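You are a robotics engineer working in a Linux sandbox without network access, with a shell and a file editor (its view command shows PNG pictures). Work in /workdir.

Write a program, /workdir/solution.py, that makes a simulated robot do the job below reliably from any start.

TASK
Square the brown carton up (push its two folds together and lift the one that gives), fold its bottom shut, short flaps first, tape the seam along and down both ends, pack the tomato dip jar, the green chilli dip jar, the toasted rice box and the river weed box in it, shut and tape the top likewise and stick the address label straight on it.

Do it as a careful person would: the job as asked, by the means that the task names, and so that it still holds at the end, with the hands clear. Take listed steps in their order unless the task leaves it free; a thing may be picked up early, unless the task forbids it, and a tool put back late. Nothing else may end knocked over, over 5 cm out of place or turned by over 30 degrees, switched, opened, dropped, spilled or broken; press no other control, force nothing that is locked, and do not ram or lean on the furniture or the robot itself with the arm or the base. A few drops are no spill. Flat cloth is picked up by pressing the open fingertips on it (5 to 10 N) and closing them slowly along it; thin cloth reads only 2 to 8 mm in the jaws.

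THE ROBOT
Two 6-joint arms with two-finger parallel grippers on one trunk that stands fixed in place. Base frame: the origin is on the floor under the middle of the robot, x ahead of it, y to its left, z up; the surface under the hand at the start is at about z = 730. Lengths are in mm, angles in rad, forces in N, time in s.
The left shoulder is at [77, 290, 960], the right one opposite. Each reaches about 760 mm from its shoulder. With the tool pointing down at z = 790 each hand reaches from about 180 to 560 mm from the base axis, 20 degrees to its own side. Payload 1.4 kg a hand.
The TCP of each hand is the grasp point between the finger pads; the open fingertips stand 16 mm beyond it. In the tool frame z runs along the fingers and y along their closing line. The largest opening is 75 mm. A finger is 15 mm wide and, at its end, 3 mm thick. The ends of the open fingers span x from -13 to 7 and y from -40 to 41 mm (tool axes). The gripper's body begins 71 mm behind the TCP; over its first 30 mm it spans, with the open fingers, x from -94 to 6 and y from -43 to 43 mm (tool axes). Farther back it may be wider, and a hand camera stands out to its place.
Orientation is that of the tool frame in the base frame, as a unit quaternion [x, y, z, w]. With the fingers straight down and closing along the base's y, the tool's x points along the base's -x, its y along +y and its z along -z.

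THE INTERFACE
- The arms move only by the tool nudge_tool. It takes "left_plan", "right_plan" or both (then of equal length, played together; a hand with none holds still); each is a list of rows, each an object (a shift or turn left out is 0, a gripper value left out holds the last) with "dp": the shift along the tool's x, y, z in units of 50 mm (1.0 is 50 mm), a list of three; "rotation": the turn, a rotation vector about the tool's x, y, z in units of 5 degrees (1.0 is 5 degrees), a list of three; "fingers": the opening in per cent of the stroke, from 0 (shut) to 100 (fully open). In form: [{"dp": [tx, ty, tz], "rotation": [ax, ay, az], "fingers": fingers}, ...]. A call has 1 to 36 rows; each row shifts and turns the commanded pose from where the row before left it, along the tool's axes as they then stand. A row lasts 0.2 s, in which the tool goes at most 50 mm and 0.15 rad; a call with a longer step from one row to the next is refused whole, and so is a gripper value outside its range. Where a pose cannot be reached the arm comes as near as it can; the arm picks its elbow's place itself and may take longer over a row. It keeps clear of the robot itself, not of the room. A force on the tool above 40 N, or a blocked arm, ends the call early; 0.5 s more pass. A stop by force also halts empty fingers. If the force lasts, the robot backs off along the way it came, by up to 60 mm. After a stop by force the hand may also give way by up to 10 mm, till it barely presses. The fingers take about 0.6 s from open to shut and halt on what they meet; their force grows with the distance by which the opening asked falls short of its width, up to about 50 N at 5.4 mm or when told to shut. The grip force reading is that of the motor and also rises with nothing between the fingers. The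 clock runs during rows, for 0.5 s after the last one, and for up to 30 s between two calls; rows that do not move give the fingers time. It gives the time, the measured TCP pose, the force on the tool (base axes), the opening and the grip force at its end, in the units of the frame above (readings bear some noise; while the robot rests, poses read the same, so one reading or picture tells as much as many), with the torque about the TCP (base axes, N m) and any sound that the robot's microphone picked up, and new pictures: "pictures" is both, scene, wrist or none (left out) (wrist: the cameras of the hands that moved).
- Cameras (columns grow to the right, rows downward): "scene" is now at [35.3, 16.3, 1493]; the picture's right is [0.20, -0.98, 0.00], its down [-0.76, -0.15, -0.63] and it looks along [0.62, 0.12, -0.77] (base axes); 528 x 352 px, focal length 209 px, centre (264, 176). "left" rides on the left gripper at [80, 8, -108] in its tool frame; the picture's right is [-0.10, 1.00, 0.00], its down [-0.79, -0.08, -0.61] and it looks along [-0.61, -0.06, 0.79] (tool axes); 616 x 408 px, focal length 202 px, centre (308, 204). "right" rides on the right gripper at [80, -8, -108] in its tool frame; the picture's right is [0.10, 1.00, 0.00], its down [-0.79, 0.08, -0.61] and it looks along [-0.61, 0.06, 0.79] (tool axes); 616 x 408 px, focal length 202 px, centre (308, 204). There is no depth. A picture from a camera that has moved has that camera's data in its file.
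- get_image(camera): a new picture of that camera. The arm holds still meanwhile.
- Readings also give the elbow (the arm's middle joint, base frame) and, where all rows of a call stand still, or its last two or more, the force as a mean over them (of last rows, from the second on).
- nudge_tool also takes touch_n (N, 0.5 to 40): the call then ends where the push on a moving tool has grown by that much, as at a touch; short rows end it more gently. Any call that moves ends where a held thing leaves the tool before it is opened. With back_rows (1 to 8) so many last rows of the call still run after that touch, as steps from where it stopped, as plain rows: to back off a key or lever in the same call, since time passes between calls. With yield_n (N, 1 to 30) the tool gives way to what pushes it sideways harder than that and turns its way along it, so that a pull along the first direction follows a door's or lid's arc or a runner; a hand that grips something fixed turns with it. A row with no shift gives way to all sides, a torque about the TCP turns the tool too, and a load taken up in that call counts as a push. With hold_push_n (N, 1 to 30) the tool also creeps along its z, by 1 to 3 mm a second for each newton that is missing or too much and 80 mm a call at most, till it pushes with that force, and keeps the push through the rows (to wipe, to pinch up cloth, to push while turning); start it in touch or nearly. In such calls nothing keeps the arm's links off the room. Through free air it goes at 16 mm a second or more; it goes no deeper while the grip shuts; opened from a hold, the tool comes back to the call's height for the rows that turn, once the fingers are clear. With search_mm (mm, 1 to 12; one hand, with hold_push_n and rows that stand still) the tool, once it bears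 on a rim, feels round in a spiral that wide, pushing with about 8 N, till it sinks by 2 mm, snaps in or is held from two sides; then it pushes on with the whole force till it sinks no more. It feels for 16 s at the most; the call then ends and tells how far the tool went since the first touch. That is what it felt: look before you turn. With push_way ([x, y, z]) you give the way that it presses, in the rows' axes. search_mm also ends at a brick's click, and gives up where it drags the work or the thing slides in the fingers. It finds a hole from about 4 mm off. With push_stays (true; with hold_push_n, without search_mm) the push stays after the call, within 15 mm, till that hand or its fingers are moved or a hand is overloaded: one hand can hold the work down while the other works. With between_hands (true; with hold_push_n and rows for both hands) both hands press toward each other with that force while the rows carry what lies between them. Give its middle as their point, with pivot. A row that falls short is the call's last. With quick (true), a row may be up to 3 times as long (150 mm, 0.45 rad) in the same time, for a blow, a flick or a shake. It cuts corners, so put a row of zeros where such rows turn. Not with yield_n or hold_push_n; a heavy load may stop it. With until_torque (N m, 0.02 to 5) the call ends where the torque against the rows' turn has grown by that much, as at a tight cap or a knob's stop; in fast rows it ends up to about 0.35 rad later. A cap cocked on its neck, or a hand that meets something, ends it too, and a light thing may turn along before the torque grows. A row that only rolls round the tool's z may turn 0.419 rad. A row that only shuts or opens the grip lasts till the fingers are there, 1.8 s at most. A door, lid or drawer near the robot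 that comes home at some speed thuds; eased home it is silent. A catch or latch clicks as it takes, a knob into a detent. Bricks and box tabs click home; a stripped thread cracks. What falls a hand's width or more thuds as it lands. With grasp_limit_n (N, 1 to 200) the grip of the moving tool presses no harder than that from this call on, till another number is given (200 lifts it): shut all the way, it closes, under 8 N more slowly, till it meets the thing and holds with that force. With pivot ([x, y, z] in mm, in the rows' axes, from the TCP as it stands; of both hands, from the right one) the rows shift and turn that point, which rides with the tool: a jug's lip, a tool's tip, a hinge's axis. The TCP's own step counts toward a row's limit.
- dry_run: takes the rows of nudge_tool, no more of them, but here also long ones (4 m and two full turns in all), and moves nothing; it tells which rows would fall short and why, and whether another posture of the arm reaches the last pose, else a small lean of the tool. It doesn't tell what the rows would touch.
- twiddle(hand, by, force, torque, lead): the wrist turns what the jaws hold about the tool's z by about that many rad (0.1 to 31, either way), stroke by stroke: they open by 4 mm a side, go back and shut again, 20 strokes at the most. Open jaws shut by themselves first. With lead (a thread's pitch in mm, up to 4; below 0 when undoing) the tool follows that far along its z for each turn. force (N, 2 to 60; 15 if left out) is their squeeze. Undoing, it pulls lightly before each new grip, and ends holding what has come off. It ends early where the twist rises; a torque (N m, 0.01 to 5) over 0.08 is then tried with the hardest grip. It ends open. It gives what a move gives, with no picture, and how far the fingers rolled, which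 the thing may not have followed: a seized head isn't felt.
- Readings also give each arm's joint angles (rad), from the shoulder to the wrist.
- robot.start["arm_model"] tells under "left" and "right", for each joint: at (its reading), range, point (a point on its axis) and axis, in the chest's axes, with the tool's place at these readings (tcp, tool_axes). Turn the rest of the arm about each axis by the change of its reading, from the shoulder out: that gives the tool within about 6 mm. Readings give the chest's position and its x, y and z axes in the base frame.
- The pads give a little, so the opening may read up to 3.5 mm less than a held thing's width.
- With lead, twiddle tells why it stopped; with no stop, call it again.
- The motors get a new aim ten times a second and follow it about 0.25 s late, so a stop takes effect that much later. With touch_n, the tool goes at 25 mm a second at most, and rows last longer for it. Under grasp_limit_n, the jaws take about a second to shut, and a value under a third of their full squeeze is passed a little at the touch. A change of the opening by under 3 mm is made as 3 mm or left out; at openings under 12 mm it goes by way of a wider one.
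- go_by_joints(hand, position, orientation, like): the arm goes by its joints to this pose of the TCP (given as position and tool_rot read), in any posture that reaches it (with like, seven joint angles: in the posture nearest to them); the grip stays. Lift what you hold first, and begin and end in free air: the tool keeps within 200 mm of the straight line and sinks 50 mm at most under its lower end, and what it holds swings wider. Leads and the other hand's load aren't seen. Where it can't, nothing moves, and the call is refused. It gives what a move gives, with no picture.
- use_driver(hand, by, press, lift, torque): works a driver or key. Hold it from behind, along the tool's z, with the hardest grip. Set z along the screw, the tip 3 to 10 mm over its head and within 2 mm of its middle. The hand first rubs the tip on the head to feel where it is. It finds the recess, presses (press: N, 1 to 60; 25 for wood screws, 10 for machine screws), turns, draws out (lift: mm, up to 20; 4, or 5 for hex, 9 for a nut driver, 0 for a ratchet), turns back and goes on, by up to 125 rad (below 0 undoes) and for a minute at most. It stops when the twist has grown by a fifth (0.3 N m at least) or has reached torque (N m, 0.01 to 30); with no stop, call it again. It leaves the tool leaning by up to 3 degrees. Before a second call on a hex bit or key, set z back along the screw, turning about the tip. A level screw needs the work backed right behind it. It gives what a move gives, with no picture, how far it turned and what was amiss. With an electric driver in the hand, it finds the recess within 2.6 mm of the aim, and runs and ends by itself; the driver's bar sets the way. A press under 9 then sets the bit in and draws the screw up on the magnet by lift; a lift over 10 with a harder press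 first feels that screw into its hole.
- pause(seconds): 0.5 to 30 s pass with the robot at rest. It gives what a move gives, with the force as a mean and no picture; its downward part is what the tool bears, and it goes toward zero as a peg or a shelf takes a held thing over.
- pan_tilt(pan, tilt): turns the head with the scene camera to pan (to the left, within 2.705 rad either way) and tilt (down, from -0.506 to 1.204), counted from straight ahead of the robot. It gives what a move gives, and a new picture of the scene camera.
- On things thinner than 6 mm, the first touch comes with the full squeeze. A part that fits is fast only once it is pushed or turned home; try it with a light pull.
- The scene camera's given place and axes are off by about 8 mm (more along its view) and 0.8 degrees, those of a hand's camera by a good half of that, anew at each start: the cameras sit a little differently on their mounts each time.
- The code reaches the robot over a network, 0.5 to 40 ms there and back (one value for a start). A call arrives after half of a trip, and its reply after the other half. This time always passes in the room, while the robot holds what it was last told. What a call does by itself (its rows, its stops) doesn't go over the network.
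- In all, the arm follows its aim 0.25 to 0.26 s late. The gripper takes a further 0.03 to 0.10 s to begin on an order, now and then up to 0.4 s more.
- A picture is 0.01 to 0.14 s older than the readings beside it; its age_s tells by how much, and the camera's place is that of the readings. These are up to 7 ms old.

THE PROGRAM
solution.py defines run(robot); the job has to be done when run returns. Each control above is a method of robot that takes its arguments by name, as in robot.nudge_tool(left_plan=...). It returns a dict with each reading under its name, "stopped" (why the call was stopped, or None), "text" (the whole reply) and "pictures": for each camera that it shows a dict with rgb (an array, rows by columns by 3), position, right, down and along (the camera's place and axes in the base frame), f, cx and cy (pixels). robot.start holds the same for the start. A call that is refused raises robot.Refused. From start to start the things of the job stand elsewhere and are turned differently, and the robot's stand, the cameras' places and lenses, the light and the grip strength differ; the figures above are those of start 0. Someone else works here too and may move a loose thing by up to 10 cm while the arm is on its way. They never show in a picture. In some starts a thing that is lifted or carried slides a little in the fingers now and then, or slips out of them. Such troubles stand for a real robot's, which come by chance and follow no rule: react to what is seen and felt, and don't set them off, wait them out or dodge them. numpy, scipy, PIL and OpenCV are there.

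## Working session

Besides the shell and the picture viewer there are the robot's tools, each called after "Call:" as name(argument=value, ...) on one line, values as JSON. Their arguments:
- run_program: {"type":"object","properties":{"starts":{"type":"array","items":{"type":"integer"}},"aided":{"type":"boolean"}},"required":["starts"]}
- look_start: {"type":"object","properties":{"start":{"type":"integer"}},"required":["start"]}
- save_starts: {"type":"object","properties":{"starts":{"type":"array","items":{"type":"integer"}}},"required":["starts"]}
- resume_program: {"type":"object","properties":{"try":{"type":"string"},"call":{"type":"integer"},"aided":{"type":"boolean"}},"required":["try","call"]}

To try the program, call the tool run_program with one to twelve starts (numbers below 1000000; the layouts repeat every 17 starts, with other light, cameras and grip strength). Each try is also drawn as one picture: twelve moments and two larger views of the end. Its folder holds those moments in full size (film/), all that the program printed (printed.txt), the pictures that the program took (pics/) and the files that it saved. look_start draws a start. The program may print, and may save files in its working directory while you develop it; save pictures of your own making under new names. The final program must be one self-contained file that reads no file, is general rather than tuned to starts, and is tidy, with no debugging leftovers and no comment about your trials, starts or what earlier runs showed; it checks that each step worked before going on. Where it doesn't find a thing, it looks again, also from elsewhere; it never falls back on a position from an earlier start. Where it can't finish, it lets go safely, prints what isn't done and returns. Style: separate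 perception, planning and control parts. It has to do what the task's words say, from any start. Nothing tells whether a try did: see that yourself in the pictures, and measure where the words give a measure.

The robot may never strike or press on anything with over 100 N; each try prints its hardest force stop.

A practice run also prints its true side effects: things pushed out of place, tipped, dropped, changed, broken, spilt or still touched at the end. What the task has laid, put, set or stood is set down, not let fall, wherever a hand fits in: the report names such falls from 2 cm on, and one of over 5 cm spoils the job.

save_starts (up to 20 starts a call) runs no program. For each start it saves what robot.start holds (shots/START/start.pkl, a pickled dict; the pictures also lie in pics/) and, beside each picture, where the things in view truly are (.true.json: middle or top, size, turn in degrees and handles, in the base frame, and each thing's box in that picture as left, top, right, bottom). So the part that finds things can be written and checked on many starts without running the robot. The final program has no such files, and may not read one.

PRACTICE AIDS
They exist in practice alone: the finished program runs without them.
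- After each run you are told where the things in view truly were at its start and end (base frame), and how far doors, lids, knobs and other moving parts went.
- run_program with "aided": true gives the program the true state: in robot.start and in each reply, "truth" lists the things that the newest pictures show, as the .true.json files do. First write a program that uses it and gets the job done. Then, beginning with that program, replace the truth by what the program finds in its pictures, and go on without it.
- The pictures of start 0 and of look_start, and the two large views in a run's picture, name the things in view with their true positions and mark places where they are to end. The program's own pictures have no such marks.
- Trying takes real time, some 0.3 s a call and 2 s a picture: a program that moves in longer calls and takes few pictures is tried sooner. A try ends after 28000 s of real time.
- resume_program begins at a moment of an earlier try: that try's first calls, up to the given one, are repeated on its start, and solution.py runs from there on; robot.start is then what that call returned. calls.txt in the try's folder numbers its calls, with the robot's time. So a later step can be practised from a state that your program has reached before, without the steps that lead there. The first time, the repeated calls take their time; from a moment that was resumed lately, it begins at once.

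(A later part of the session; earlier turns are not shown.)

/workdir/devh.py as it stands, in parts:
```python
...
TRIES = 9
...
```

Call:
run_program(starts=[18,20,21,25,26,29,31,32], aided=true)

```text
start 18: the program ran to its end; ended at 594 s after 441 calls; force stops 0; side effects: carton front bottom is still touched; picture: runs/119_start18/film.png
truly, at the start (base frame, mm): brown carton middle [456.0, -158.0, 732.0], turned -71.0 degrees; tomato dip jar middle [393.0, 34.0, 763.0], turned -54.0 degrees; brown carton inside top [416.0, -171.0, 808.0], turned -71.0 degrees; green chilli dip jar middle [379.0, 140.0, 763.0], turned -137.0 degrees; toasted rice box middle [542.0, 31.0, 750.0], turned -97.0 degrees; river weed box middle [504.0, 117.0, 747.0], turned -79.0 degrees; address label middle [646.0, 74.0, 805.0], turned -97.0 degrees; brown carton left bottom flap middle [368.0, -156.0, 738.0], turned to 0.0 degrees (shut 90.0, open 0.0); copper die middle [466.0, 230.0, 742.0], turned -90.0 degrees; brown carton front bottom flap middle [375.0, -186.0, 732.0], turned to 0.0 degrees (shut 90.0, open 0.0); brown carton left wall middle [446.0, -129.0, 738.0], turned to 2.0 degrees (shut 90.0, open 0.0); brass die middle [466.0, 310.0, 742.0], turned -90.0 degrees; brown carton back bottom flap middle [424.0, -328.0, 741.0], turned to 0.0 degrees (shut 90.0, open 0.0); hand wheel middle [561.0, 230.0, 737.0], turned -90.0 degrees; brown carton left top flap middle [524.0, -102.0, 738.0], turned to 0.0 degrees (shut 90.0, open 0.0); brown carton back wall middle [506.0, -299.0, 741.0], turned to 178.0 degrees (shut 90.0, open 0.0)
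truly, at the end (base frame, mm): brown carton middle [459.0, -118.0, 854.0], turned -63.0 degrees; tomato dip jar middle [359.0, 74.0, 763.0], turned -55.0 degrees; brown carton inside top [527.0, -82.0, 896.0], turned -63.0 degrees; green chilli dip jar middle [379.0, 140.0, 763.0], turned -137.0 degrees; toasted rice box middle [368.0, -330.0, 750.0], turned -65.0 degrees; river weed box middle [504.0, 117.0, 747.0], turned -79.0 degrees; address label middle [646.0, 74.0, 805.0], turned -97.0 degrees; brown carton front bottom flap middle [459.0, -117.0, 940.0], turned to 1.4 degrees (shut 90.0, open 0.0); brown carton right bottom flap middle [561.0, -145.0, 899.0], turned to 88.5 degrees (shut 90.0, open 0.0); brown carton left bottom flap middle [495.0, -25.0, 902.0], turned to 83.9 degrees (shut 90.0, open 0.0); brown carton right wall middle [577.0, -180.0, 854.0], turned to 87.5 degrees (shut 90.0, open 0.0); brown carton back bottom flap middle [574.0, -65.0, 930.0], turned to 43.8 degrees (shut 90.0, open 0.0); brown carton front top flap middle [458.0, -118.0, 768.0], turned to -0.2 degrees (shut 90.0, open 0.0); brown carton left wall middle [479.0, 10.0, 854.0], turned to 87.5 degrees (shut 90.0, open 0.0); brown carton back wall middle [598.0, -52.0, 854.0], turned to 92.5 degrees (shut 90.0, open 0.0); brown carton left top flap middle [479.0, 10.0, 772.0], turned to 0.0 degrees (shut 90.0, open 0.0)
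truly, parts that move: brown carton left bottom flap turns from 90 (shut) to 0 (open) degrees: 0 at the start, 0 to 105.4 on the way, 83.9 at the end; brown carton front bottom flap turns from 90 (shut) to 0 (open) degrees: 0 at the start, -2 to 2.3 on the way, 1.4 at the end; brown carton left wall turns from 90 (shut) to 0 (open) degrees: 2 at the start, 2 to 135 on the way, 87.5 at the end; brown carton back bottom flap turns from 90 (shut) to 0 (open) degrees: 0 at the start, -26.4 to 90.3 on the way, 43.8 at the end; brown carton left top flap turns from 90 (shut) to 0 (open) degrees: 0 at the start, 0 to 0 on the way, 0 at the end; brown carton back wall turns from 90 (shut) to 0 (open) degrees: 178 at the start, 45 to 178 on the way, 92.5 at the end; brown carton front top flap turns from 90 (shut) to 0 (open) degrees: 0 at the start, -0.2 to 2.6 on the way, -0.2 at the end; brown carton back top flap turns from 90 (shut) to 0 (open) degrees: 0 at the start, 0 to 3 on the way, 3 at the end
Trouble with the step 'fold its bottom': the fingers came off the back flap
Trouble with the step 'fold its bottom': the fingers came off the front flap
[441] !! fold1 Trouble('the fingers came off the front flap') fold_flaps:2941 crease_flap:2981
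calls 441

start 20: the program ran to its end; ended at 1616 s after 1252 calls; force stops 0; side effects: none; picture: runs/119_start20/film.png
truly, at the start (base frame, mm): tomato dip jar middle [425.0, 74.0, 763.0], turned -155.0 degrees; brown carton inside top [481.0, -142.0, 808.0], turned -83.0 degrees; green chilli dip jar middle [373.0, 154.0, 763.0], turned 174.0 degrees; toasted rice box middle [674.0, -26.0, 750.0], turned 97.0 degrees; river weed box middle [474.0, 148.0, 747.0], turned -88.0 degrees; address label middle [617.0, 97.0, 805.0], turned -82.0 degrees; brown carton left bottom flap middle [438.0, -117.0, 738.0], turned to 0.0 degrees (shut 90.0, open 0.0); brown carton front bottom flap middle [438.0, -147.0, 732.0], turned to 0.0 degrees (shut 90.0, open 0.0); brown carton left wall middle [520.0, -107.0, 738.0], turned to 2.0 degrees (shut 90.0, open 0.0); brown carton back bottom flap middle [455.0, -296.0, 741.0], turned to 0.0 degrees (shut 90.0, open 0.0); copper die middle [466.0, 280.0, 742.0], turned -90.0 degrees; brown carton back wall middle [541.0, -286.0, 741.0], turned to 178.0 degrees (shut 90.0, open 0.0); brass die middle [466.0, 360.0, 742.0], turned -90.0 degrees; brown carton left top flap middle [602.0, -97.0, 738.0], turned to 0.0 degrees (shut 90.0, open 0.0); brown carton front top flap middle [609.0, -127.0, 732.0], turned to 0.0 degrees (shut 90.0, open 0.0); hand wheel middle [561.0, 280.0, 737.0], turned -90.0 degrees
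truly, at the end (base frame, mm): brown carton middle [544.0, -94.0, 780.0], turned -51.0 degrees; address label middle [508.0, -121.0, 830.0], turned -141.0 degrees; black die middle [466.0, 440.0, 742.0], turned -90.0 degrees; brass die middle [466.0, 360.0, 742.0], turned -90.0 degrees; copper die middle [466.0, 280.0, 742.0], turned -90.0 degrees; wing nut middle [561.0, 440.0, 740.0], turned -90.0 degrees; wing nut middle [561.0, 365.0, 740.0], turned -90.0 degrees; noodle press base middle [518.0, 630.0, 818.0], turned -90.0 degrees; hand wheel middle [561.0, 280.0, 737.0], turned -90.0 degrees
truly, parts that move: brown carton left bottom flap turns from 90 (shut) to 0 (open) degrees: 0 at the start, 0 to 106.9 on the way, 89.7 at the end; brown carton front bottom flap turns from 90 (shut) to 0 (open) degrees: 0 at the start, -2 to 90.3 on the way, 90 at the end; brown carton left wall turns from 90 (shut) to 0 (open) degrees: 2 at the start, 2 to 135 on the way, 89.1 at the end; brown carton back bottom flap turns from 90 (shut) to 0 (open) degrees: 0 at the start, -26.8 to 90.3 on the way, 90 at the end; brown carton back wall turns from 90 (shut) to 0 (open) degrees: 178 at the start, 45 to 178 on the way, 90.9 at the end; brown carton left top flap turns from 90 (shut) to 0 (open) degrees: 0 at the start, 0 to 98.2 on the way, 89.8 at the end; brown carton front top flap turns from 90 (shut) to 0 (open) degrees: 0 at the start, -11 to 90.3 on the way, 90.1 at the end; brown carton back top flap turns from 90 (shut) to 0 (open) degrees: 0 at the start, -0.9 to 90.3 on the way, 89.9 at the end
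Trouble with the step 'fold its bottom': the fingers came off the back flap
Trouble with the step 'fold its bottom': the fingers came off the back flap
Trouble with the step 'fold its top': the fingers came off the front flap
Trouble with the step 'fold its top': the fingers came off the back flap
[1252] undone []
calls 1252

start 21: the program ran to its end; ended at 1682 s after 1303 calls; force stops 0; side effects: none; picture: runs/119_start21/film.png
truly, at the start (base frame, mm): tomato dip jar middle [374.0, 17.0, 763.0], turned -14.0 degrees; brown carton inside top [462.0, -131.0, 808.0], turned -82.0 degrees; green chilli dip jar middle [457.0, 36.0, 763.0], turned -118.0 degrees; toasted rice box middle [697.0, -185.0, 750.0], turned 14.0 degrees; river weed box middle [583.0, 68.0, 747.0], turned -80.0 degrees; address label middle [690.0, 48.0, 805.0], turned -82.0 degrees; brown carton back bottom flap middle [440.0, -286.0, 741.0], turned to 0.0 degrees (shut 90.0, open 0.0); brown carton front bottom flap middle [418.0, -138.0, 732.0], turned to 0.0 degrees (shut 90.0, open 0.0); brown carton left bottom flap middle [418.0, -107.0, 738.0], turned to 0.0 degrees (shut 90.0, open 0.0); brown carton back wall middle [525.0, -273.0, 741.0], turned to 178.0 degrees (shut 90.0, open 0.0); brown carton left wall middle [499.0, -95.0, 738.0], turned to 2.0 degrees (shut 90.0, open 0.0); copper die middle [516.0, 230.0, 742.0], turned -90.0 degrees; brown carton back top flap middle [611.0, -261.0, 741.0], turned to 0.0 degrees (shut 90.0, open 0.0); brown carton left top flap middle [581.0, -83.0, 738.0], turned to 0.0 degrees (shut 90.0, open 0.0); brown carton front top flap middle [589.0, -113.0, 732.0], turned to 0.0 degrees (shut 90.0, open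 0.0); brass die middle [516.0, 310.0, 742.0], turned -90.0 degrees
truly, at the end (base frame, mm): brown carton middle [549.0, -84.0, 780.0], turned -48.0 degrees; address label middle [690.0, 48.0, 805.0], turned -82.0 degrees; black die middle [516.0, 390.0, 742.0], turned -90.0 degrees; brass die middle [516.0, 310.0, 742.0], turned -90.0 degrees; copper die middle [516.0, 230.0, 742.0], turned -90.0 degrees; noodle press base middle [568.0, 580.0, 818.0], turned -90.0 degrees
truly, parts that move: brown carton back bottom flap turns from 90 (shut) to 0 (open) degrees: 0 at the start, -27.3 to 90.3 on the way, 90 at the end; brown carton front bottom flap turns from 90 (shut) to 0 (open) degrees: 0 at the start, -2.3 to 90.3 on the way, 90 at the end; brown carton left bottom flap turns from 90 (shut) to 0 (open) degrees: 0 at the start, 0 to 105.7 on the way, 89.7 at the end; brown carton back wall turns from 90 (shut) to 0 (open) degrees: 178 at the start, 45 to 178 on the way, 91.6 at the end; brown carton left wall turns from 90 (shut) to 0 (open) degrees: 2 at the start, 2 to 135 on the way, 88.4 at the end; brown carton back top flap turns from 90 (shut) to 0 (open) degrees: 0 at the start, -2 to 90.3 on the way, 90.1 at the end; brown carton left top flap turns from 90 (shut) to 0 (open) degrees: 0 at the start, 0 to 104 on the way, 89.9 at the end; brown carton front top flap turns from 90 (shut) to 0 (open) degrees: 0 at the start, -15.1 to 90.3 on the way, 90.2 at the end
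Trouble with the step 'fold its bottom': the fingers came off the front flap
Trouble with the step 'pack the toasted rice box': no way was found to pack the toasted rice box
Trouble with the step 'fold its top': the fingers came off the front flap
Trouble with the step 'tape its top': the tape on the top has a gap
Trouble with the step 'tape its top': the tape on the top has a gap
[1303] !! tape2 Trouble('the tape on the top has a gap') tape:3103 check_tape:3117
calls 1303

start 25: the program ran to its end; ended at 445 s after 357 calls; force stops 0; side effects: none; picture: runs/119_start25/film.png
truly, at the start (base frame, mm): tomato dip jar middle [387.0, 80.0, 763.0], turned -70.0 degrees; brown carton inside top [511.0, -120.0, 808.0], turned -124.0 degrees; green chilli dip jar middle [360.0, -62.0, 763.0], turned 80.0 degrees; toasted rice box middle [393.0, 167.0, 750.0], turned -78.0 degrees; river weed box middle [544.0, 153.0, 747.0], turned -171.0 degrees; address label middle [695.0, 117.0, 805.0], turned -74.0 degrees; copper die middle [466.0, 280.0, 742.0], turned -90.0 degrees; brass die middle [466.0, 360.0, 742.0], turned -90.0 degrees; brown carton left bottom flap middle [494.0, -73.0, 738.0], turned to 0.0 degrees (shut 90.0, open 0.0); hand wheel middle [561.0, 280.0, 737.0], turned -90.0 degrees; brown carton front bottom flap middle [474.0, -95.0, 732.0], turned to 0.0 degrees (shut 90.0, open 0.0); brown carton right bottom flap middle [378.0, -248.0, 734.0], turned to -0.0 degrees (shut 90.0, open 0.0); brown carton right wall middle [446.0, -293.0, 734.0], turned to 2.0 degrees (shut 90.0, open 0.0); brown carton back bottom flap middle [391.0, -220.0, 741.0], turned to 0.0 degrees (shut 90.0, open 0.0); black die middle [466.0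, 440.0, 742.0], turned -90.0 degrees; brown carton back wall middle [463.0, -268.0, 741.0], turned to 178.0 degrees (shut 90.0, open 0.0)
truly, at the end (base frame, mm): brown carton middle [428.0, -185.0, 854.0], turned -50.0 degrees; tomato dip jar middle [348.0, -263.0, 763.0], turned -99.0 degrees; brown carton inside top [487.0, -136.0, 896.0], turned -50.0 degrees; green chilli dip jar middle [423.0, -276.0, 763.0], turned 80.0 degrees; toasted rice box middle [393.0, 167.0, 750.0], turned -78.0 degrees; river weed box middle [544.0, 153.0, 747.0], turned -171.0 degrees; address label middle [695.0, 117.0, 805.0], turned -74.0 degrees; brown carton right bottom flap middle [542.0, -200.0, 927.0], turned to 41.7 degrees (shut 90.0, open 0.0); brown carton right wall middle [557.0, -220.0, 854.0], turned to 87.9 degrees (shut 90.0, open 0.0); brown carton front bottom flap middle [428.0, -186.0, 940.0], turned to -0.8 degrees (shut 90.0, open 0.0); brown carton back bottom flap middle [552.0, -89.0, 940.0], turned to -5.2 degrees (shut 90.0, open 0.0); brown carton right top flap middle [557.0, -220.0, 772.0], turned to 0.1 degrees (shut 90.0, open 0.0); brown carton back wall middle [550.0, -91.0, 854.0], turned to 92.1 degrees (shut 90.0, open 0.0); brown carton left bottom flap middle [439.0, -79.0, 922.0], turned to 50.5 degrees (shut 90.0, open 0.0); brown carton front top flap middle [429.0, -185.0, 768.0], turned to 1.0 degrees (shut 90.0, open 0.0); red tape gun middle [559.0, -460.0, 759.0], turned -3.0 degrees
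truly, parts that move: brown carton left bottom flap turns from 90 (shut) to 0 (open) degrees: 0 at the start, 0 to 99.5 on the way, 50.5 at the end; brown carton front bottom flap turns from 90 (shut) to 0 (open) degrees: 0 at the start, -2 to 1.3 on the way, -0.8 at the end; brown carton right bottom flap turns from 90 (shut) to 0 (open) degrees: -0 at the start, -0 to 82.5 on the way, 41.7 at the end; brown carton right wall turns from 90 (shut) to 0 (open) degrees: 2 at the start, 2 to 135 on the way, 87.9 at the end; brown carton back bottom flap turns from 90 (shut) to 0 (open) degrees: 0 at the start, -26.5 to 1.2 on the way, -5.2 at the end; brown carton back wall turns from 90 (shut) to 0 (open) degrees: 178 at the start, 45 to 178 on the way, 92.1 at the end; brown carton back top flap turns from 90 (shut) to 0 (open) degrees: 0 at the start, 0 to 1 on the way, 0.1 at the end; brown carton front top flap turns from 90 (shut) to 0 (open) degrees: 0 at the start, 0 to 3.1 on the way, 1 at the end
Trouble with the step 'fold its bottom': the fingers came off the right flap
Trouble with the step 'fold its bottom': the grip missed the flap
[357] !! fold1 Trouble('the grip missed the flap') fold_flaps:2939 fold_short_flaps:2946 crease_flap:2974 right_flap:3033 take_flap:3028 grip_card:2608
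calls 357

start 26: the program ran to its end; ended at 533 s after 397 calls; force stops 0; side effects: carton front bottom is still touched; picture: runs/119_start26/film.png
truly, at the start (base frame, mm): tomato dip jar middle [373.0, 111.0, 763.0], turned -58.0 degrees; brown carton inside top [453.0, -106.0, 808.0], turned -90.0 degrees; green chilli dip jar middle [665.0, 9.0, 763.0], turned 110.0 degrees; toasted rice box middle [557.0, 68.0, 750.0], turned 3.0 degrees; river weed box middle [488.0, 149.0, 747.0], turned -91.0 degrees; address label middle [660.0, 124.0, 805.0], turned -90.0 degrees; brown carton front bottom flap middle [409.0, -106.0, 732.0], turned to 0.0 degrees (shut 90.0, open 0.0); brown carton left bottom flap middle [413.0, -76.0, 738.0], turned to 0.0 degrees (shut 90.0, open 0.0); brown carton back bottom flap middle [409.0, -256.0, 741.0], turned to 0.0 degrees (shut 90.0, open 0.0); brown carton left wall middle [495.0, -76.0, 738.0], turned to 2.0 degrees (shut 90.0, open 0.0); brown carton back wall middle [495.0, -256.0, 741.0], turned to 178.0 degrees (shut 90.0, open 0.0); copper die middle [466.0, 280.0, 742.0], turned -90.0 degrees; brown carton left top flap middle [577.0, -76.0, 738.0], turned to 0.0 degrees (shut 90.0, open 0.0); brown carton front top flap middle [581.0, -106.0, 732.0], turned to 0.0 degrees (shut 90.0, open 0.0); brass die middle [466.0, 360.0, 742.0], turned -90.0 degrees; brown carton back top flap middle [581.0, -256.0, 741.0], turned to 0.0 degrees (shut 90.0, open 0.0)
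truly, at the end (base frame, mm): brown carton middle [460.0, -137.0, 854.0], turned -56.0 degrees; tomato dip jar middle [373.0, 111.0, 763.0], turned -58.0 degrees; brown carton inside top [523.0, -94.0, 896.0], turned -56.0 degrees; green chilli dip jar middle [396.0, 181.0, 763.0], turned 110.0 degrees; toasted rice box middle [579.0, 100.0, 750.0], turned -26.0 degrees; river weed box middle [488.0, 149.0, 747.0], turned -91.0 degrees; address label middle [660.0, 124.0, 805.0], turned -90.0 degrees; brown carton front bottom flap middle [461.0, -136.0, 940.0], turned to 1.5 degrees (shut 90.0, open 0.0); brown carton right bottom flap middle [565.0, -152.0, 899.0], turned to 88.7 degrees (shut 90.0, open 0.0); brown carton left bottom flap middle [485.0, -40.0, 902.0], turned to 84.9 degrees (shut 90.0, open 0.0); brown carton back bottom flap middle [566.0, -72.0, 927.0], turned to 49.8 degrees (shut 90.0, open 0.0); brown carton right wall middle [585.0, -184.0, 854.0], turned to 87.5 degrees (shut 90.0, open 0.0); brown carton front top flap middle [460.0, -136.0, 768.0], turned to 1.0 degrees (shut 90.0, open 0.0); brown carton left wall middle [465.0, -8.0, 854.0], turned to 87.5 degrees (shut 90.0, open 0.0); brown carton back wall middle [590.0, -55.0, 854.0], turned to 92.5 degrees (shut 90.0, open 0.0); brown carton right top flap middle [585.0, -184.0, 772.0], turned to 0.0 degrees (shut 90.0, open 0.0)
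truly, parts that move: brown carton front bottom flap turns from 90 (shut) to 0 (open) degrees: 0 at the start, -2 to 1.5 on the way, 1.5 at the end; brown carton left bottom flap turns from 90 (shut) to 0 (open) degrees: 0 at the start, 0 to 105.6 on the way, 84.9 at the end; brown carton back bottom flap turns from 90 (shut) to 0 (open) degrees: 0 at the start, -27.9 to 90.3 on the way, 49.8 at the end; brown carton left wall turns from 90 (shut) to 0 (open) degrees: 2 at the start, 2 to 135 on the way, 87.5 at the end; brown carton back wall turns from 90 (shut) to 0 (open) degrees: 178 at the start, 45 to 178 on the way, 92.5 at the end; brown carton left top flap turns from 90 (shut) to 0 (open) degrees: 0 at the start, 0 to 0 on the way, 0 at the end; brown carton front top flap turns from 90 (shut) to 0 (open) degrees: 0 at the start, 0 to 2.3 on the way, 1 at the end; brown carton back top flap turns from 90 (shut) to 0 (open) degrees: 0 at the start, -1.5 to 2.7 on the way, 1.4 at the end
Trouble with the step 'fold its bottom': the fingers came off the back flap
Trouble with the step 'fold its bottom': the fingers came off the back flap
[397] !! fold1 Trouble('the fingers came off the front flap') fold_flaps:2941 crease_flap:2981
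calls 397

start 29: the program ran to its end; ended at 1750 s after 1393 calls; force stops 0; side effects: none; picture: runs/119_start29/film.png
truly, at the start (base frame, mm): brown carton middle [420.0, -143.0, 732.0], turned -69.0 degrees; tomato dip jar middle [396.0, 89.0, 763.0], turned 56.0 degrees; brown carton inside top [381.0, -158.0, 808.0], turned -69.0 degrees; green chilli dip jar middle [366.0, 186.0, 763.0], turned -10.0 degrees; toasted rice box middle [593.0, 24.0, 750.0], turned 136.0 degrees; river weed box middle [609.0, 168.0, 747.0], turned -173.0 degrees; address label middle [687.0, 130.0, 805.0], turned -91.0 degrees; brown carton left bottom flap middle [332.0, -144.0, 738.0], turned to 0.0 degrees (shut 90.0, open 0.0); brown carton front bottom flap middle [339.0, -173.0, 732.0], turned to 0.0 degrees (shut 90.0, open 0.0); brown carton left wall middle [410.0, -115.0, 738.0], turned to 2.0 degrees (shut 90.0, open 0.0); brown carton left top flap middle [487.0, -86.0, 738.0], turned to 0.0 degrees (shut 90.0, open 0.0); brown carton back bottom flap middle [392.0, -314.0, 741.0], turned to 0.0 degrees (shut 90.0, open 0.0); brown carton front top flap middle [501.0, -113.0, 732.0], turned to 0.0 degrees (shut 90.0, open 0.0); brown carton back wall middle [473.0, -283.0, 741.0], turned to 178.0 degrees (shut 90.0, open 0.0); black die middle [466.0, 440.0, 742.0], turned -90.0 degrees; brass die middle [466.0, 360.0, 742.0], turned -90.0 degrees
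truly, at the end (base frame, mm): brown carton middle [560.0, -88.0, 780.0], turned -52.0 degrees; tomato dip jar middle [487.0, -54.0, 770.0], turned 46.0 degrees; address label middle [519.0, -125.0, 830.0], turned -141.0 degrees; black die middle [466.0, 440.0, 742.0], turned -90.0 degrees; brass die middle [466.0, 360.0, 742.0], turned -90.0 degrees; copper die middle [466.0, 280.0, 742.0], turned -90.0 degrees; wing nut middle [561.0, 440.0, 740.0], turned -90.0 degrees; wing nut middle [561.0, 365.0, 740.0], turned -90.0 degrees; noodle press base middle [518.0, 630.0, 818.0], turned -90.0 degrees; hand wheel middle [561.0, 280.0, 737.0], turned -90.0 degrees
truly, parts that move: brown carton left bottom flap turns from 90 (shut) to 0 (open) degrees: 0 at the start, 0 to 102.4 on the way, 89.7 at the end; brown carton front bottom flap turns from 90 (shut) to 0 (open) degrees: 0 at the start, -2.2 to 90.3 on the way, 90 at the end; brown carton left wall turns from 90 (shut) to 0 (open) degrees: 2 at the start, 2 to 135 on the way, 89.8 at the end; brown carton left top flap turns from 90 (shut) to 0 (open) degrees: 0 at the start, 0 to 99.2 on the way, 89.9 at the end; brown carton back bottom flap turns from 90 (shut) to 0 (open) degrees: 0 at the start, -27.3 to 90.3 on the way, 90 at the end; brown carton front top flap turns from 90 (shut) to 0 (open) degrees: 0 at the start, -9 to 90.3 on the way, 90.2 at the end; brown carton back wall turns from 90 (shut) to 0 (open) degrees: 178 at the start, 45 to 178 on the way, 90.2 at the end; brown carton back top flap turns from 90 (shut) to 0 (open) degrees: 0 at the start, -1.5 to 90.3 on the way, 89.9 at the end
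Trouble with the step 'fold its bottom': the fingers came off the back flap
Trouble with the step 'tape its bottom': a move ended early: out of reach
Trouble in getting clear: a move ended early: out of reach
Trouble in getting clear: a move ended early: out of reach
Trouble in getting clear: a move ended early: out of reach
Trouble with the step 'tape its bottom': 'tape gun'
Trouble in getting clear: a move ended early: out of reach
Trouble with the step 'tape its top': the top did not stay shut
[1393] undone []
calls 1393

start 31: the program ran to its end; ended at 1479 s after 1152 calls; force stops 0; side effects: none; picture: runs/119_start31/film.png
truly, at the start (base frame, mm): tomato dip jar middle [422.0, 52.0, 763.0], turned 105.0 degrees; brown carton inside top [573.0, -69.0, 808.0], turned -177.0 degrees; green chilli dip jar middle [386.0, 187.0, 763.0], turned -35.0 degrees; toasted rice box middle [510.0, 74.0, 750.0], turned -90.0 degrees; river weed box middle [500.0, 178.0, 747.0], turned 92.0 degrees; address label middle [660.0, 124.0, 805.0], turned -90.0 degrees; brown carton right wall middle [396.0, -121.0, 734.0], turned to 2.0 degrees (shut 90.0, open 0.0); brown carton back wall middle [426.0, -120.0, 741.0], turned to 178.0 degrees (shut 90.0, open 0.0); brown carton right top flap middle [401.0, -204.0, 734.0], turned to -0.0 degrees (shut 90.0, open 0.0); brown carton right bottom flap middle [391.0, -39.0, 734.0], turned to -0.0 degrees (shut 90.0, open 0.0); brown carton back top flap middle [431.0, -206.0, 741.0], turned to 0.0 degrees (shut 90.0, open 0.0); brown carton back bottom flap middle [421.0, -33.0, 741.0], turned to 0.0 degrees (shut 90.0, open 0.0); copper die middle [466.0, 280.0, 742.0], turned -90.0 degrees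; brown carton front top flap middle [581.0, -197.0, 732.0], turned to 0.0 degrees (shut 90.0, open 0.0); brown carton front bottom flap middle [571.0, -24.0, 732.0], turned to 0.0 degrees (shut 90.0, open 0.0); brown carton left wall middle [606.0, -109.0, 738.0], turned to 2.0 degrees (shut 90.0, open 0.0)
truly, at the end (base frame, mm): brown carton middle [549.0, -92.0, 780.0], turned -45.0 degrees; tomato dip jar middle [472.0, -62.0, 770.0], turned 123.0 degrees; address label middle [522.0, -136.0, 830.0], turned -133.0 degrees; black die middle [466.0, 440.0, 742.0], turned -90.0 degrees; brass die middle [466.0, 360.0, 742.0], turned -90.0 degrees; copper die middle [466.0, 280.0, 742.0], turned -90.0 degrees; wing nut middle [561.0, 440.0, 740.0], turned -90.0 degrees; wing nut middle [561.0, 365.0, 740.0], turned -90.0 degrees; noodle press base middle [518.0, 630.0, 818.0], turned -90.0 degrees; hand wheel middle [561.0, 280.0, 737.0], turned -90.0 degrees
truly, parts that move: brown carton right wall turns from 90 (shut) to 0 (open) degrees: 2 at the start, 2 to 135 on the way, 88.6 at the end; brown carton back wall turns from 90 (shut) to 0 (open) degrees: 178 at the start, 45 to 178 on the way, 91.4 at the end; brown carton right top flap turns from 90 (shut) to 0 (open) degrees: -0 at the start, -4.2 to 145.1 on the way, 89.8 at the end; brown carton right bottom flap turns from 90 (shut) to 0 (open) degrees: -0 at the start, -0.3 to 147 on the way, 89.7 at the end; brown carton back top flap turns from 90 (shut) to 0 (open) degrees: 0 at the start, -7.3 to 90.3 on the way, 89.9 at the end; brown carton back bottom flap turns from 90 (shut) to 0 (open) degrees: 0 at the start, -17.2 to 90.3 on the way, 90 at the end; brown carton front top flap turns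 from 90 (shut) to 0 (open) degrees: 0 at the start, -8.8 to 90.3 on the way, 90.1 at the end; brown carton front bottom flap turns from 90 (shut) to 0 (open) degrees: 0 at the start, -2.8 to 90.3 on the way, 90 at the end
Trouble with the step 'fold its bottom': the fingers came off the front flap
[1152] undone []
calls 1152

start 32: the program ran to its end; ended at 307 s after 235 calls; force stops 0; side effects: carton back bottom is still touched; picture: runs/119_start32/film.png
truly, at the start (base frame, mm): brown carton middle [477.0, -26.0, 732.0], turned -79.0 degrees; tomato dip jar middle [382.0, 130.0, 763.0], turned 93.0 degrees; brown carton inside top [436.0, -34.0, 808.0], turned -79.0 degrees; green chilli dip jar middle [363.0, 212.0, 763.0], turned -86.0 degrees; toasted rice box middle [481.0, 161.0, 750.0], turned -149.0 degrees; river weed box middle [275.0, 272.0, 747.0], turned -158.0 degrees; address label middle [641.0, 170.0, 805.0], turned -91.0 degrees; copper die middle [416.0, 330.0, 742.0], turned -90.0 degrees; brown carton left bottom flap middle [390.0, -12.0, 738.0], turned to 0.0 degrees (shut 90.0, open 0.0); brown carton front bottom flap middle [392.0, -42.0, 732.0], turned to 0.0 degrees (shut 90.0, open 0.0); hand wheel middle [511.0, 330.0, 737.0], turned -90.0 degrees; brass die middle [416.0, 410.0, 742.0], turned -90.0 degrees; brown carton back bottom flap middle [420.0, -189.0, 741.0], turned to 0.0 degrees (shut 90.0, open 0.0); brown carton left wall middle [471.0, 4.0, 738.0], turned to 2.0 degrees (shut 90.0, open 0.0); wing nut middle [511.0, 415.0, 740.0], turned -90.0 degrees; brown carton left top flap middle [552.0, 19.0, 738.0], turned to 0.0 degrees (shut 90.0, open 0.0)
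truly, at the end (base frame, mm): brown carton middle [420.0, -142.0, 856.0], turned -50.0 degrees; tomato dip jar middle [538.0, 233.0, 763.0], turned 93.0 degrees; brown carton inside top [478.0, -93.0, 899.0], turned -50.0 degrees; green chilli dip jar middle [363.0, 212.0, 763.0], turned -86.0 degrees; toasted rice box middle [449.0, 232.0, 750.0], turned -179.0 degrees; river weed box middle [275.0, 272.0, 747.0], turned -158.0 degrees; brown carton back bottom flap middle [563.0, -94.0, 946.0], turned to 1.5 degrees (shut 90.0, open 0.0); brown carton left bottom flap middle [423.0, -35.0, 938.0], turned to 0.0 degrees (shut 90.0, open 0.0); brown carton back wall middle [565.0, -94.0, 859.0], turned to 112.1 degrees (shut 90.0, open 0.0); brown carton right bottom flap middle [558.0, -200.0, 942.0], turned to -0.0 degrees (shut 90.0, open 0.0); brown carton front bottom flap middle [418.0, -141.0, 942.0], turned to 0.7 degrees (shut 90.0, open 0.0); brown carton left wall middle [425.0, -36.0, 855.0], turned to 67.9 degrees (shut 90.0, open 0.0); brown carton right wall middle [561.0, -200.0, 860.0], turned to 67.9 degrees (shut 90.0, open 0.0); brown carton back top flap middle [568.0, -94.0, 773.0], turned to -1.3 degrees (shut 90.0, open 0.0); brown carton left top flap middle [427.0, -36.0, 773.0], turned to -0.9 degrees (shut 90.0, open 0.0); brown carton right top flap middle [562.0, -201.0, 777.0], turned to 0.1 degrees (shut 90.0, open 0.0)
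truly, parts that move: brown carton left bottom flap turns from 90 (shut) to 0 (open) degrees: 0 at the start, 0 to 0 on the way, 0 at the end; brown carton front bottom flap turns from 90 (shut) to 0 (open) degrees: 0 at the start, 0 to 0.7 on the way, 0.7 at the end; brown carton back bottom flap turns from 90 (shut) to 0 (open) degrees: 0 at the start, -11.8 to 3.5 on the way, 1.5 at the end; brown carton left wall turns from 90 (shut) to 0 (open) degrees: 2 at the start, 2 to 135 on the way, 67.9 at the end; brown carton left top flap turns from 90 (shut) to 0 (open) degrees: 0 at the start, -0.9 to 0.1 on the way, -0.9 at the end; brown carton back wall turns from 90 (shut) to 0 (open) degrees: 178 at the start, 45 to 178 on the way, 112.1 at the end; brown carton back top flap turns from 90 (shut) to 0 (open) degrees: 0 at the start, -2.2 to 0 on the way, -1.3 at the end; brown carton front top flap turns from 90 (shut) to 0 (open) degrees: 0 at the start, 0 to 1.3 on the way, 1.3 at the end
Trouble with the step 'stand it bottom up': the grip missed the flap
Trouble with the step 'stand it bottom up': the grip missed the flap
[235] !! up1 Trouble('a move ended early: stopped in row 1 (left hand): the arm was blocked; the commanded pose is now the measured one') set_up:2846 upend:2865 stand:2897 settle:2288 move:2202 play:3421 play:2266
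calls 235
```

```bash
cd /workdir
cat src/62_closing.py
```

```text
    # ---------------------------------------------------------------- folding an end shut

    def fold_flaps(self, end):
        """Fold the short flaps in, then crease the long ones over them.

        The right flap is bent so far that it stays down. The left one is held down till a long flap covers it."""
        near, far = Carton.long_walls(end)
        self.keep_in_place(end)
        if self.carton.flaps[far, end] < 20 or self.carton.flaps["left", end] < 66:
            self.fold_short_flaps(far, end)
        self.crease_flap(far, end)
        self.crease_flap(near, end)

    def fold_short_flaps(self, far, end):
        plan = self.plan
        self.crease_flap("left", end)
        self.crease_flap("right", end)
        hold = self.take_flap(far, end, plan.flap_turn)
        if self.carton.flaps["right", end] < 72:
            self.leave_flap(self.push_flap("right", end, plan.OVERBENT, (52, 44)))
        fold = self.push_flap("left", end, plan.HELD_DOWN, (-30, -38))
        self.turn_flap(hold, far, end, plan.TUCKED)
        self.leave_flap(fold, 85)
        self.park(self.right)
        self.turn_flap(hold, far, end, plan.TURNED)
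        self.let_flap_go(hold, far, end, Carton.rest_after(plan.TURNED))

    def crease_flap(self, wall, end):
        """Take a flap down by its edge. A push from straight above neither slides the carton nor shears it."""
        key, arm = (wall, end), self.right

        def plan(carton):
            touch = self.plan.crease(*key)
            return touch, lambda carton: {arm: Go(touch.pose(carton.flap(*key), 15 * Z), 0)}

        def along_arc(angles, weight):
            return [Go(touch.pose(carton.flap(*key, angle)), push=-weight(angle) * Z, at=touch.tip) for angle in angles]

        for least in (44, 34, 34, 34, 34):
            if self.carton.flaps[key] > least:
                return
            carton, touch = self.approach("carton", plan, spread=Carton.LOOSE)
            start, rest = carton.flaps[key], Carton.rest_after(self.plan.CREASED)
            if start < -9:
                self.right_flap(*key)
                continue
            weight = lambda angle: np.interp(angle - start, (0, 30), (1 if start < 10 else 0.35, 1)) * carton.wall(wall)[1] / 26
            self.move(arm, [touch.pose(carton.flap(*key)), *along_arc([start], weight)], speed=50)
            for angles in np.split(np.linspace(start, self.plan.CREASED, 10)[1:], 3):
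                self.move(arm, along_arc(angles, weight), speed=14)
                if norm(arm.lag) > 20:
                    raise Trouble(f"the fingers came off the {wall} flap")
            back = along_arc(np.linspace(self.plan.CREASED, rest, 5)[1:], lambda angle: (angle - rest) / 14)
            self.move(arm, [*back, touch.pose(carton.flap(*key, rest), 30 * Z)], speed=70)
            self.locate(self.world.put(carton.folded({key: rest})), arm, spread=Carton.LOOSE)
        raise Trouble(f"the {wall} flap could not be creased")

    def push_flap(self, wall, end, target, alongs):
        """Push a creased flap further with the right hand, while the left one holds the carton and bears that push."""
        key, arm, holder = (wall, end), self.right, self.left

        def plan(carton):
            fold = self.plan.fold(*key, target, alongs)
            return fold, lambda carton: {arm: Go(fold.pose(carton, carton.flaps[key], 15), 0)}

        start, fold = self.approach("carton", plan, spread=Carton.LOOSE)
        angle, held, extra = start.flaps[key], holder.pose.p, 0.0
        self.move(arm, fold.pose(start, angle), speed=60)
        for _ in range(20):
            goal = min(angle + (13 if angle < 100 else 10), target + 5)
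            pose, way = fold.pose(self.carton, goal), start.flap(*key, (angle + 2 * goal) / 3).R[:, 2]
            push = way * np.clip(Carton.bending_force(goal, start.flaps[key]) + extra, 0, 12)
            self.bear({arm: Go(pose, push=push),
                       holder: Go(push=-push * (1, 1, 0) - 3.5 * Z, at=holder.goal.local(pose.p) / 2)}, speed=25)
            carton = start.at(start.pose.moved((holder.pose.p - held) * (1, 1, 0)))
            angle = carton.pushed_to(*key, arm.pose)
            self.world.put(carton.folded({key: angle}))
            extra += 0.3 * np.radians(goal - angle) * 60 / arm.lead_of(way, FINGERTIP)
            if angle > target - 1.5:
                return fold
        raise Trouble(f"the {wall} flap did not go down")

    def leave_flap(self, fold, rest=None):
        """Let a pushed flap come back to where it rests, and lift the fingers off it."""
        key, carton = (fold.wall, fold.end), self.carton
        rest = rest or Carton.rest_after(carton.flaps[key])
        way = [Go(fold.pose(carton, angle), push=0 * Z) for angle in np.linspace(carton.flaps[key], rest, 4)]
        self.move_all({self.right: way + [fold.pose(carton, rest, 40)], self.left: Go(push=-3.5 * Z, at=0 * Z)}, speed=80)
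        self.world.put(carton.folded({key: rest}))

    def take_flap(self, wall, end, choice):
        """Grip a flap with the hold that a choice gives for it."""
        def plan(carton):
            hold = choice(wall, end)
            return hold, lambda carton: {hold.arm: Go(hold.hover(carton.flap(wall, end)), hold.opening)}

        carton, hold = self.approach("carton", plan, spread=Carton.LOOSE)
        self.move(hold.arm, carton.flap(wall, end) * hold.pose, speed=80)
        self.grip_card(hold)
        return hold

    def right_flap(self, wall, end):
        """Bend back a flap that leans outward."""
        hold = self.take_flap(wall, end, self.plan.righting)
        self.turn_flap(hold, wall, end, self.plan.RIGHTED)
        self.let_flap_go(hold, wall, end, 0)
        self.locate(self.carton, hold.arm, spread=Carton.LOOSE)

    def turn_flap(self, hold, wall, end, angle, weight=4.5):
        """Turn a gripped flap about its hinge, with some weight on it to keep the carton in place."""
        carton, now = self.carton, self.carton.gripped_at(wall, end, hold.arm.goal)
        grip = carton.flap(wall, end, now).inverse() * hold.arm.goal
        self.move(hold.arm, [Go(carton.flap(wall, end, step) * grip, push=-weight * Z, at=0 * Z)
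                             for step in np.linspace(now, angle, 5)[1:]], speed=40, spin=0.22)
        self.world.put(carton.folded({(wall, end): angle}))

    def let_flap_go(self, hold, wall, end, rest):
        self.turn_flap(hold, wall, end, rest, 0.0)
        self.release(Hold(hold.arm, hold.pose, 24, hold.way_in))

    def shut_flaps(self, stroke):
        """Press both long flaps down with the left hand's open fingers, and keep them down."""
        end = stroke.end

        def plan(carton):
            touch = self.plan.shutting(stroke)
            return touch, lambda carton: {self.left: Go(touch.pose(carton.seam(end), 75 * Z), 75)}

        carton, touch = self.approach("carton", plan, spread=Carton.LOOSE)
        arm, seam, opening = self.left, carton.seam(end), 75
        for _ in range(16):
            height = seam.local(arm.pose(touch.tip))[2]
            if height < 9:
                self.bear({arm: Go(touch.pose(seam), 24, self.plan.holding(0 * Z), touch.tip)}, speed=70)
                self.world.put(carton.folded({(wall, end): 90 for wall in Carton.HINGE}))
                return touch
            opening = min(opening, np.interp(height, (4, 14, 24, 32, 38), (24, 32, 46, 60, 75)))
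            push = arm.push + 0.9 * arm.error(touch.tip)
            self.move(arm, Go(touch.pose(seam, (height - 14) * Z), opening, push * min(1, 10.5 / norm(push)), touch.tip), speed=70)
        raise Trouble("the long flaps did not go down")
```

```bash
cd /workdir && for s in 18 26 20 31; do echo "-- $s"; grep -B4 "fingers came off" runs/119_start$s/log.txt | grep -v "plan\|find\|^--" | cut -c1-130 | head -10; done
```

```text
-- 18
[361]      R [ 536. -158.  978.] lag[-1.  0.  2.] w0.0
[362]      R [ 536. -159.  968.] lag[-0.  0. -3.] p[-0. -0. -3.] F[-2.  1.  3.] w0.0
[363]      R [ 513. -173.  935.] lag[ 6.  3. 13.] p[-0. -0. -6.] F[2. 1. 4.] w0.0
[364]      R [ 505. -177.  906.] lag[ 5. -0. 20.] p[-0. -0. -8.] F[3. 2. 5.] w0.0
[364] !! fold1 Trouble('the fingers came off the back flap') fold_flaps:2940 crease_flap:2981
[400]      R [ 453. -154.  990.] lag[0. 0. 1.] w0.0
[401]      R [ 453. -154.  988.] lag[ 0. -0.  3.] w0.0
[402]      R [ 422. -161.  929.] lag[31.  7. 47.] p[-0. -0. -8.] F[-0.  1.  1.] w0.0
[403]      R [ 456. -147.  918.] lag[34.  7. 48.] p[-0. -0. -8.] F[-1.  0.  2.] w0.0
[403] !! fold1 Trouble('the fingers came off the front flap') fold_flaps:2941 crease_flap:2981
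-- 26
[304]      R [ 534. -148.  981.] lag[ 1. -1.  0.] w0.0
[305]      R [ 530. -151.  961.] lag[4. 3. 5.] p[-0. -0. -3.] F[-4. -2.  1.] w0.0
[306]      R [ 512. -163.  936.] lag[ 6.  3. 13.] p[-0. -0. -6.] F[1. 0. 4.] w0.0
[307]      R [ 504. -168.  904.] lag[ 4. -0. 22.] p[-0. -0. -8.] F[2. 0. 4.] w0.0
[307] !! fold1 Trouble('the fingers came off the back flap') fold_flaps:2940 crease_flap:2981
[342]      R [ 538. -124.  977.] lag[-0. -1. -3.] w0.0
[343]      R [ 537. -125.  973.] lag[ 1.  1. -0.] w0.0
[344]      R [ 535. -126.  955.] lag[3. 2. 3.] p[-0. -0. -3.] F[-1. -1.  2.] w0.0
[345]      R [ 517. -133.  922.] lag[ 8.  2. 20.] p[-0. -0. -6.] F[-0.  0.  2.] w0.0
[345] !! fold1 Trouble('the fingers came off the back flap') fold_flaps:2940 crease_flap:2981
-- 20
[366]      R [ 538. -157.  981.] lag[-0.  0. -1.] w0.0
[367]      R [ 537. -156.  968.] lag[ 0. -0. -2.] p[-0. -0. -3.] F[-3. -1.  1.] w0.0
[368]      R [ 513. -172.  937.] lag[ 8.  4. 12.] p[-0. -0. -6.] F[ 0. -1.  4.] w0.0
[369]      R [ 506. -175.  906.] lag[ 5.  1. 21.] p[-0. -0. -8.] F[1. 0. 4.] w0.0
[369] !! fold1 Trouble('the fingers came off the back flap') fold_flaps:2940 crease_flap:2981
[405]      R [ 539. -127.  971.] lag[1. 0. 1.] w0.0
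[406]      R [ 541. -126.  972.] lag[-0. -1.  0.] w0.0
[407]      R [ 536. -130.  951.] lag[4. 3. 6.] p[-0. -0. -3.] F[2. 2. 3.] w0.0
[408]      R [ 522. -135.  920.] lag[ 5.  1. 21.] p[-0. -0. -6.] F[2. 0. 2.] w0.0
[408] !! fold1 Trouble('the fingers came off the back flap') fold_flaps:2940 crease_flap:2981
-- 31
[365]      R [ 423. -217.  993.] lag[-1.  1.  0.] w0.0
[366]      R [ 422. -217.  994.] lag[ 0.  0. -0.] w0.0
[367]      R [ 409. -229.  948.] lag[13. 12. 31.] p[-0. -0. -8.] F[-0.  2.  1.] w0.0
[368]      R [ 438. -209.  934.] lag[17. 14. 36.] p[-0. -0. -8.] F[-2.  1. -0.] w0.0
[368] !! fold1 Trouble('the fingers came off the front flap') fold_flaps:2941 crease_flap:2981
```

```bash
cd /workdir && sed -n '/^class ClosingPlanner/,/def fold(/p' src/36_closing.py; awk -F'[][]' '$2>=360 && $2<=368' runs/119_start31/log.txt | grep "plan\|find" | cut -c1-260;  awk -F'[][]' '$2>=376 && $2<=392' runs/119_start31/log.txt | cut -c1-260 | grep -v "^\[[0-9]*\]      [LR] [^p]*$"; echo; grep -B9 "fingers came off the front" runs/119_start2[016]/log.txt runs/119_start18/log.txt -h | grep "plan crease\|find\|p\[" | cut -c1-260
```

```text
class ClosingPlanner(Planner):
    """Plans the folding and the taping of the carton's upper end."""
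    RIGHTED, CREASED, HELD_DOWN, OVERBENT, TUCKED, TURNED = 20.0, 92.0, 97.0, 146.0, 48.0, 69.0

    def leftward(self, wall, end):
        """The sign of the way to the left along a long flap."""
        carton = self.world["carton"]
        return -np.sign(carton.flap(wall, end).R[:, 0] @ carton.pose.R[:, 0])

    def flap_aims(self, wall, end, alongs):
        """Places along a flap, which count away from the robot or to the right, with tool turns and their costs."""
        carton = self.world["carton"]
        along, pitch, swing, roll = grid(alongs, range(-6, 43, 6), range(-36, 37, 6), range(-120, 121, 15))
        flap, away = carton.flap(wall, end, 0), carton.flap(Carton.long_walls(end)[0], end, 0).R[:, 2]
        R = down(heading(flap.p - self.right.model.chain.base), pitch) @ rx(swing) @ rz(roll)
        cost = 0.5 * (1 + R[:, 2, 2]) + np.abs(roll) / 900 + np.abs(along - alongs[0]) / 100
        return np.sign(flap.R[:, 0] @ (away + carton.pose.R[:, 0])) * along, R, cost

    def bent_demand(self, wall, end, angle, poses):
        """The right hand's fingers may touch a flap at an angle, and nothing else. Short flaps give way under a long one."""
        covered = {(short, end): 135 for short in ("left", "right") if wall in Carton.long_walls(end)}
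        carton = self.world["carton"].folded({(wall, end): angle, **covered})
        panels = {key: panel.placed(carton.pose) for key, panel in carton.panels().items()}
        space = self.space(self.right, 0, skip=[carton.name], other=self.left.balls() if self.left.busy else None)
        space.near = [panels.pop((wall, end))]
        space.solids += panels.values()
        return Demand(space, [poses], 10, 0.2)

    def crease(self, wall, end):
        """The flat end of the right fingertips across the edge of a flap, which they take down by weight alone."""
        carton = self.world["carton"]
        along, R, cost = self.flap_aims(wall, end, (30, 50, 70, 85) if wall in Carton.long_walls(end) else (0,))
        inward = carton.flap(wall, end, 0).R[:, 2]
        cost += 2 * (R[:, :, 1] @ inward) ** 2 + 6 * R[:, 2, 0] ** 2
        touch = Touch(np.column_stack([along, 0 * along + Carton.FLAP, 0 * along - Carton.CARD / 2]), R, Fold.TIP)
        demands = [self.bent_demand(wall, end, angle, touch.pose(carton.flap(wall, end, angle)))
                   for angle in np.linspace(carton.flaps[wall, end], self.CREASED, 4)]
        row = choose(f"crease the {wall} flap", demands, cost)
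        return Touch(touch.point[row], R[row], touch.tip)

    def fold(self, wall, end, target, alongs):
[363] find ['right'] carton [ 476. -148.  855.] yaw -56 Y[  -1.   -1. -100.] sh 88 Fb=-3 Rb=91 Bb=49 Lb=77 Lt=-3 | moved [ 0. -1.  0.] | TRUE carton [ 477. -148.  854.] yaw -56 Y[   0.    0. -100.] sh 88 Rb=89 Bb=48 Lb=85
[378] plan crease 0.1s Touch([-30.   75.   -1.8] z[ 69.  -1. -73.] x[  3. 100.   2.])
[381] find ['right'] carton [ 488. -142.  855.] yaw -51 Y[   0.   -1. -100.] sh 88 Rb=81 Bb=48 Lb=75 | moved [ 3. -1. -1.] | TRUE carton [ 490. -141.  854.] yaw -51 Y[   0.   -0. -100.] sh 88 Rb=89 Bb=48 Lb=84
[384]      R [ 449. -209.  984.] lag[-2.  0. -6.] p[-0. -0. -8.] F[-1.  0. 10.] w0.0 J0.15@3
[385]      R [ 477. -186.  976.] lag[-0.  1. -8.] p[-0. -0. -8.] F[-2.  0. 11.] w0.0 J0.15@3
[386]      R [ 502. -167.  941.] lag[-4. -1. -1.] p[-0. -0. -8.] F[3. 0. 7.] w0.0 J0.17@3
[387]      R [ 507. -161.  902.] lag[-1. -2.  1.] p[-0. -0. -8.] F[3. 1. 6.] w0.0 J0.15@3
[390] find ['right'] carton [ 471. -157.  854.] yaw -53 Y[   0.   -1. -100.] sh 91 Fb=49 Rb=85 Rt=-4 Bb=45 Bt=-6 Lb=79 Lt=-3 | moved [-18. -15.  -1.] | TRUE carton [ 471. -155.  854.] yaw -53 Y[  -0.   -0. -100.] sh 90 Fb=48 Rb=87 Bb=45 Lb=87
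[390] == fold1
[391] plan pinch 0.2s Touch([108.5 -20.    0. ] z[ 26.  78. -57.] x[-63. -30. -71.]) Touch([-108.5  -20.    -0. ] z[ -9. -99. -12.] x[ 68.   2. -73.])

[929] plan crease 0.0s Touch([30.  75.  -1.8] z[ 30. -21. -93.] x[-63. -77.  -3.])
[934] find ['right'] carton [ 499. -150.  780.] yaw -49 Y[  2.  -2. 100.] sh 90 Fb=90 Ft=35 Rb=90 Rt=81 Bb=90 Lb=90 Lt=79 | moved [ 4. -2. -1.] | TRUE carton [ 495. -150.  780.] yaw -50 Y[  0.   0. 100.] sh 89 Fb=90 Ft=32 Rb=90 Rt=84 Bb=90 Lb=90 Lt=86
[936]      R [ 543. -156.  889.] lag[3. 2. 1.] p[-0. -0. -3.] F[ 1. -1.  4.] w0.0
[937]      R [ 525. -169.  862.] lag[ 7.  4. 11.] p[-0. -0. -6.] F[-2. -2.  3.] w0.0
[938]      R [ 518. -174.  830.] lag[ 4.  2. 20.] p[-0. -0. -8.] F[1. 0. 5.] w0.0
[414] find ['right'] carton [ 491. -152.  856.] yaw -53 Y[  -2.    1. -100.] sh 90 Ft=3 Rb=90 Rt=-3 Bb=48 Lb=85 | moved [-2.  2. -0.] | TRUE carton [ 494. -149.  854.] yaw -53 Y[   0.   -0. -100.] sh 90 Rb=87 Bb=49 Lb=87
[414] plan crease 0.1s Touch([-30.   75.   -1.8] z[ 24.  67. -70.] x[-97.  15. -18.])
[418] find ['right'] carton [ 490. -151.  856.] yaw -53 Y[  -1.   -0. -100.] sh 90 Fb=-3 Ft=3 Rb=90 Rt=3 Bb=50 Lb=81 | moved [-1.  1.  0.] | TRUE carton [ 494. -149.  854.] yaw -53 Y[   0.   -0. -100.] sh 90 Rb=87 Bb=49 Lb=87
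[421]      R [ 434. -237.  950.] lag[ 7. 13. 29.] p[-0. -0. -8.] F[ 2. -2.  1.] w0.0
[422]      R [ 461. -215.  937.] lag[12. 16. 34.] p[-0. -0. -8.] F[-1.  1. -0.] w0.0
[889] plan crease 0.0s Touch([30.  75.  -1.8] z[ 31. -20. -93.] x[-60. -80.  -3.])
[893] find ['right'] carton [ 491. -139.  781.] yaw -47 Y[  5.  -4. 100.] sh 90 Fb=90 Ft=36 Rb=90 Rt=80 Bb=90 Lb=90 Lt=79 | moved [ 5. -8. -0.] | TRUE carton [ 488. -135.  780.] yaw -49 Y[ -0.   0. 100.] sh 87 Fb=90 Ft=33 Rb=90 Rt=87 Bb=90 Lb=90 Lt=88
[896]      R [ 537. -146.  893.] lag[ 2.  1. -3.] p[-0. -0. -3.] F[2. 2. 4.] w0.0
[897]      R [ 516. -162.  861.] lag[ 9.  6. 11.] p[-0. -0. -6.] F[ 1. -0.  4.] w0.0
[898]      R [ 510. -165.  831.] lag[ 6.  2. 19.] p[-0. -0. -8.] F[ 2. -0.  5.] w0.0
[388] plan crease 0.1s Touch([-30.   75.   -1.8] z[ 34.  58. -74.] x[-93.  32. -18.])
[391] find ['right'] carton [ 504. -104.  855.] yaw -61 Y[  -2.   -0. -100.] sh 87 Ft=3 Rb=96 Rt=4 Bb=51 Bt=-6 Lb=77 | moved [2. 3. 1.] | TRUE carton [ 506. -104.  854.] yaw -61 Y[   0.    0. -100.] sh 87 Rb=89 Bb=50 Lb=85
[396]      R [ 433. -182.  946.] lag[15. 14. 34.] p[-0. -0. -8.] F[ 1. -0. -0.] w0.0
[397]      R [ 462. -166.  929.] lag[20. 17. 40.] p[-0. -0. -8.] F[-1. -0.  0.] w0.0
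[394] plan crease 0.1s Touch([-30.   75.   -1.8] z[ 71.  -2. -71.] x[-16. -98. -14.])
[397] find ['right'] carton [516. -92. 853.] yaw -68 Y[  -1.    1. -100.] sh 88 Rb=86 Bb=43 Bt=-7 Lb=78 Lt=3 | moved [ 5.  1. -2.] | TRUE carton [516. -90. 854.] yaw -68 Y[   0.   -0. -100.] sh 87 Rb=89 Bb=44 Lb=84
[402]      R [ 422. -161.  929.] lag[31.  7. 47.] p[-0. -0. -8.] F[-0.  1.  1.] w0.0
[403]      R [ 456. -147.  918.] lag[34.  7. 48.] p[-0. -0. -8.] F[-1.  0.  2.] w0.0
[435] find ['right'] carton [508. -92. 854.] yaw -66 Y[  -1.   -0. -100.] sh 87 Rb=86 Rt=-3 Bb=45 Bt=-7 Lb=84 | moved [29. 35.  1.] | TRUE carton [512. -89. 854.] yaw -68 Y[   0.    0. -100.] sh 88 Rb=88 Bb=44 Lb=84
[435] plan crease 0.1s Touch([-30.   75.   -1.8] z[ 44.  55. -71.] x[-85.  51. -14.])
[438] find ['right'] carton [510. -90. 856.] yaw -68 Y[  -2.    0. -100.] sh 87 Rb=87 Bb=45 Bt=-9 Lb=87 | moved [2. 1. 1.] | TRUE carton [512. -89. 854.] yaw -68 Y[   0.    0. -100.] sh 88 Rb=88 Bb=44 Lb=84
[440]      R [ 428. -160.  936.] lag[21. 13. 43.] p[-0. -0. -8.] F[-1. -1. -0.] w0.0
[441]      R [ 457. -149.  920.] lag[27. 17. 49.] p[-0. -0. -8.] F[-2. -0. -1.] w0.0
```

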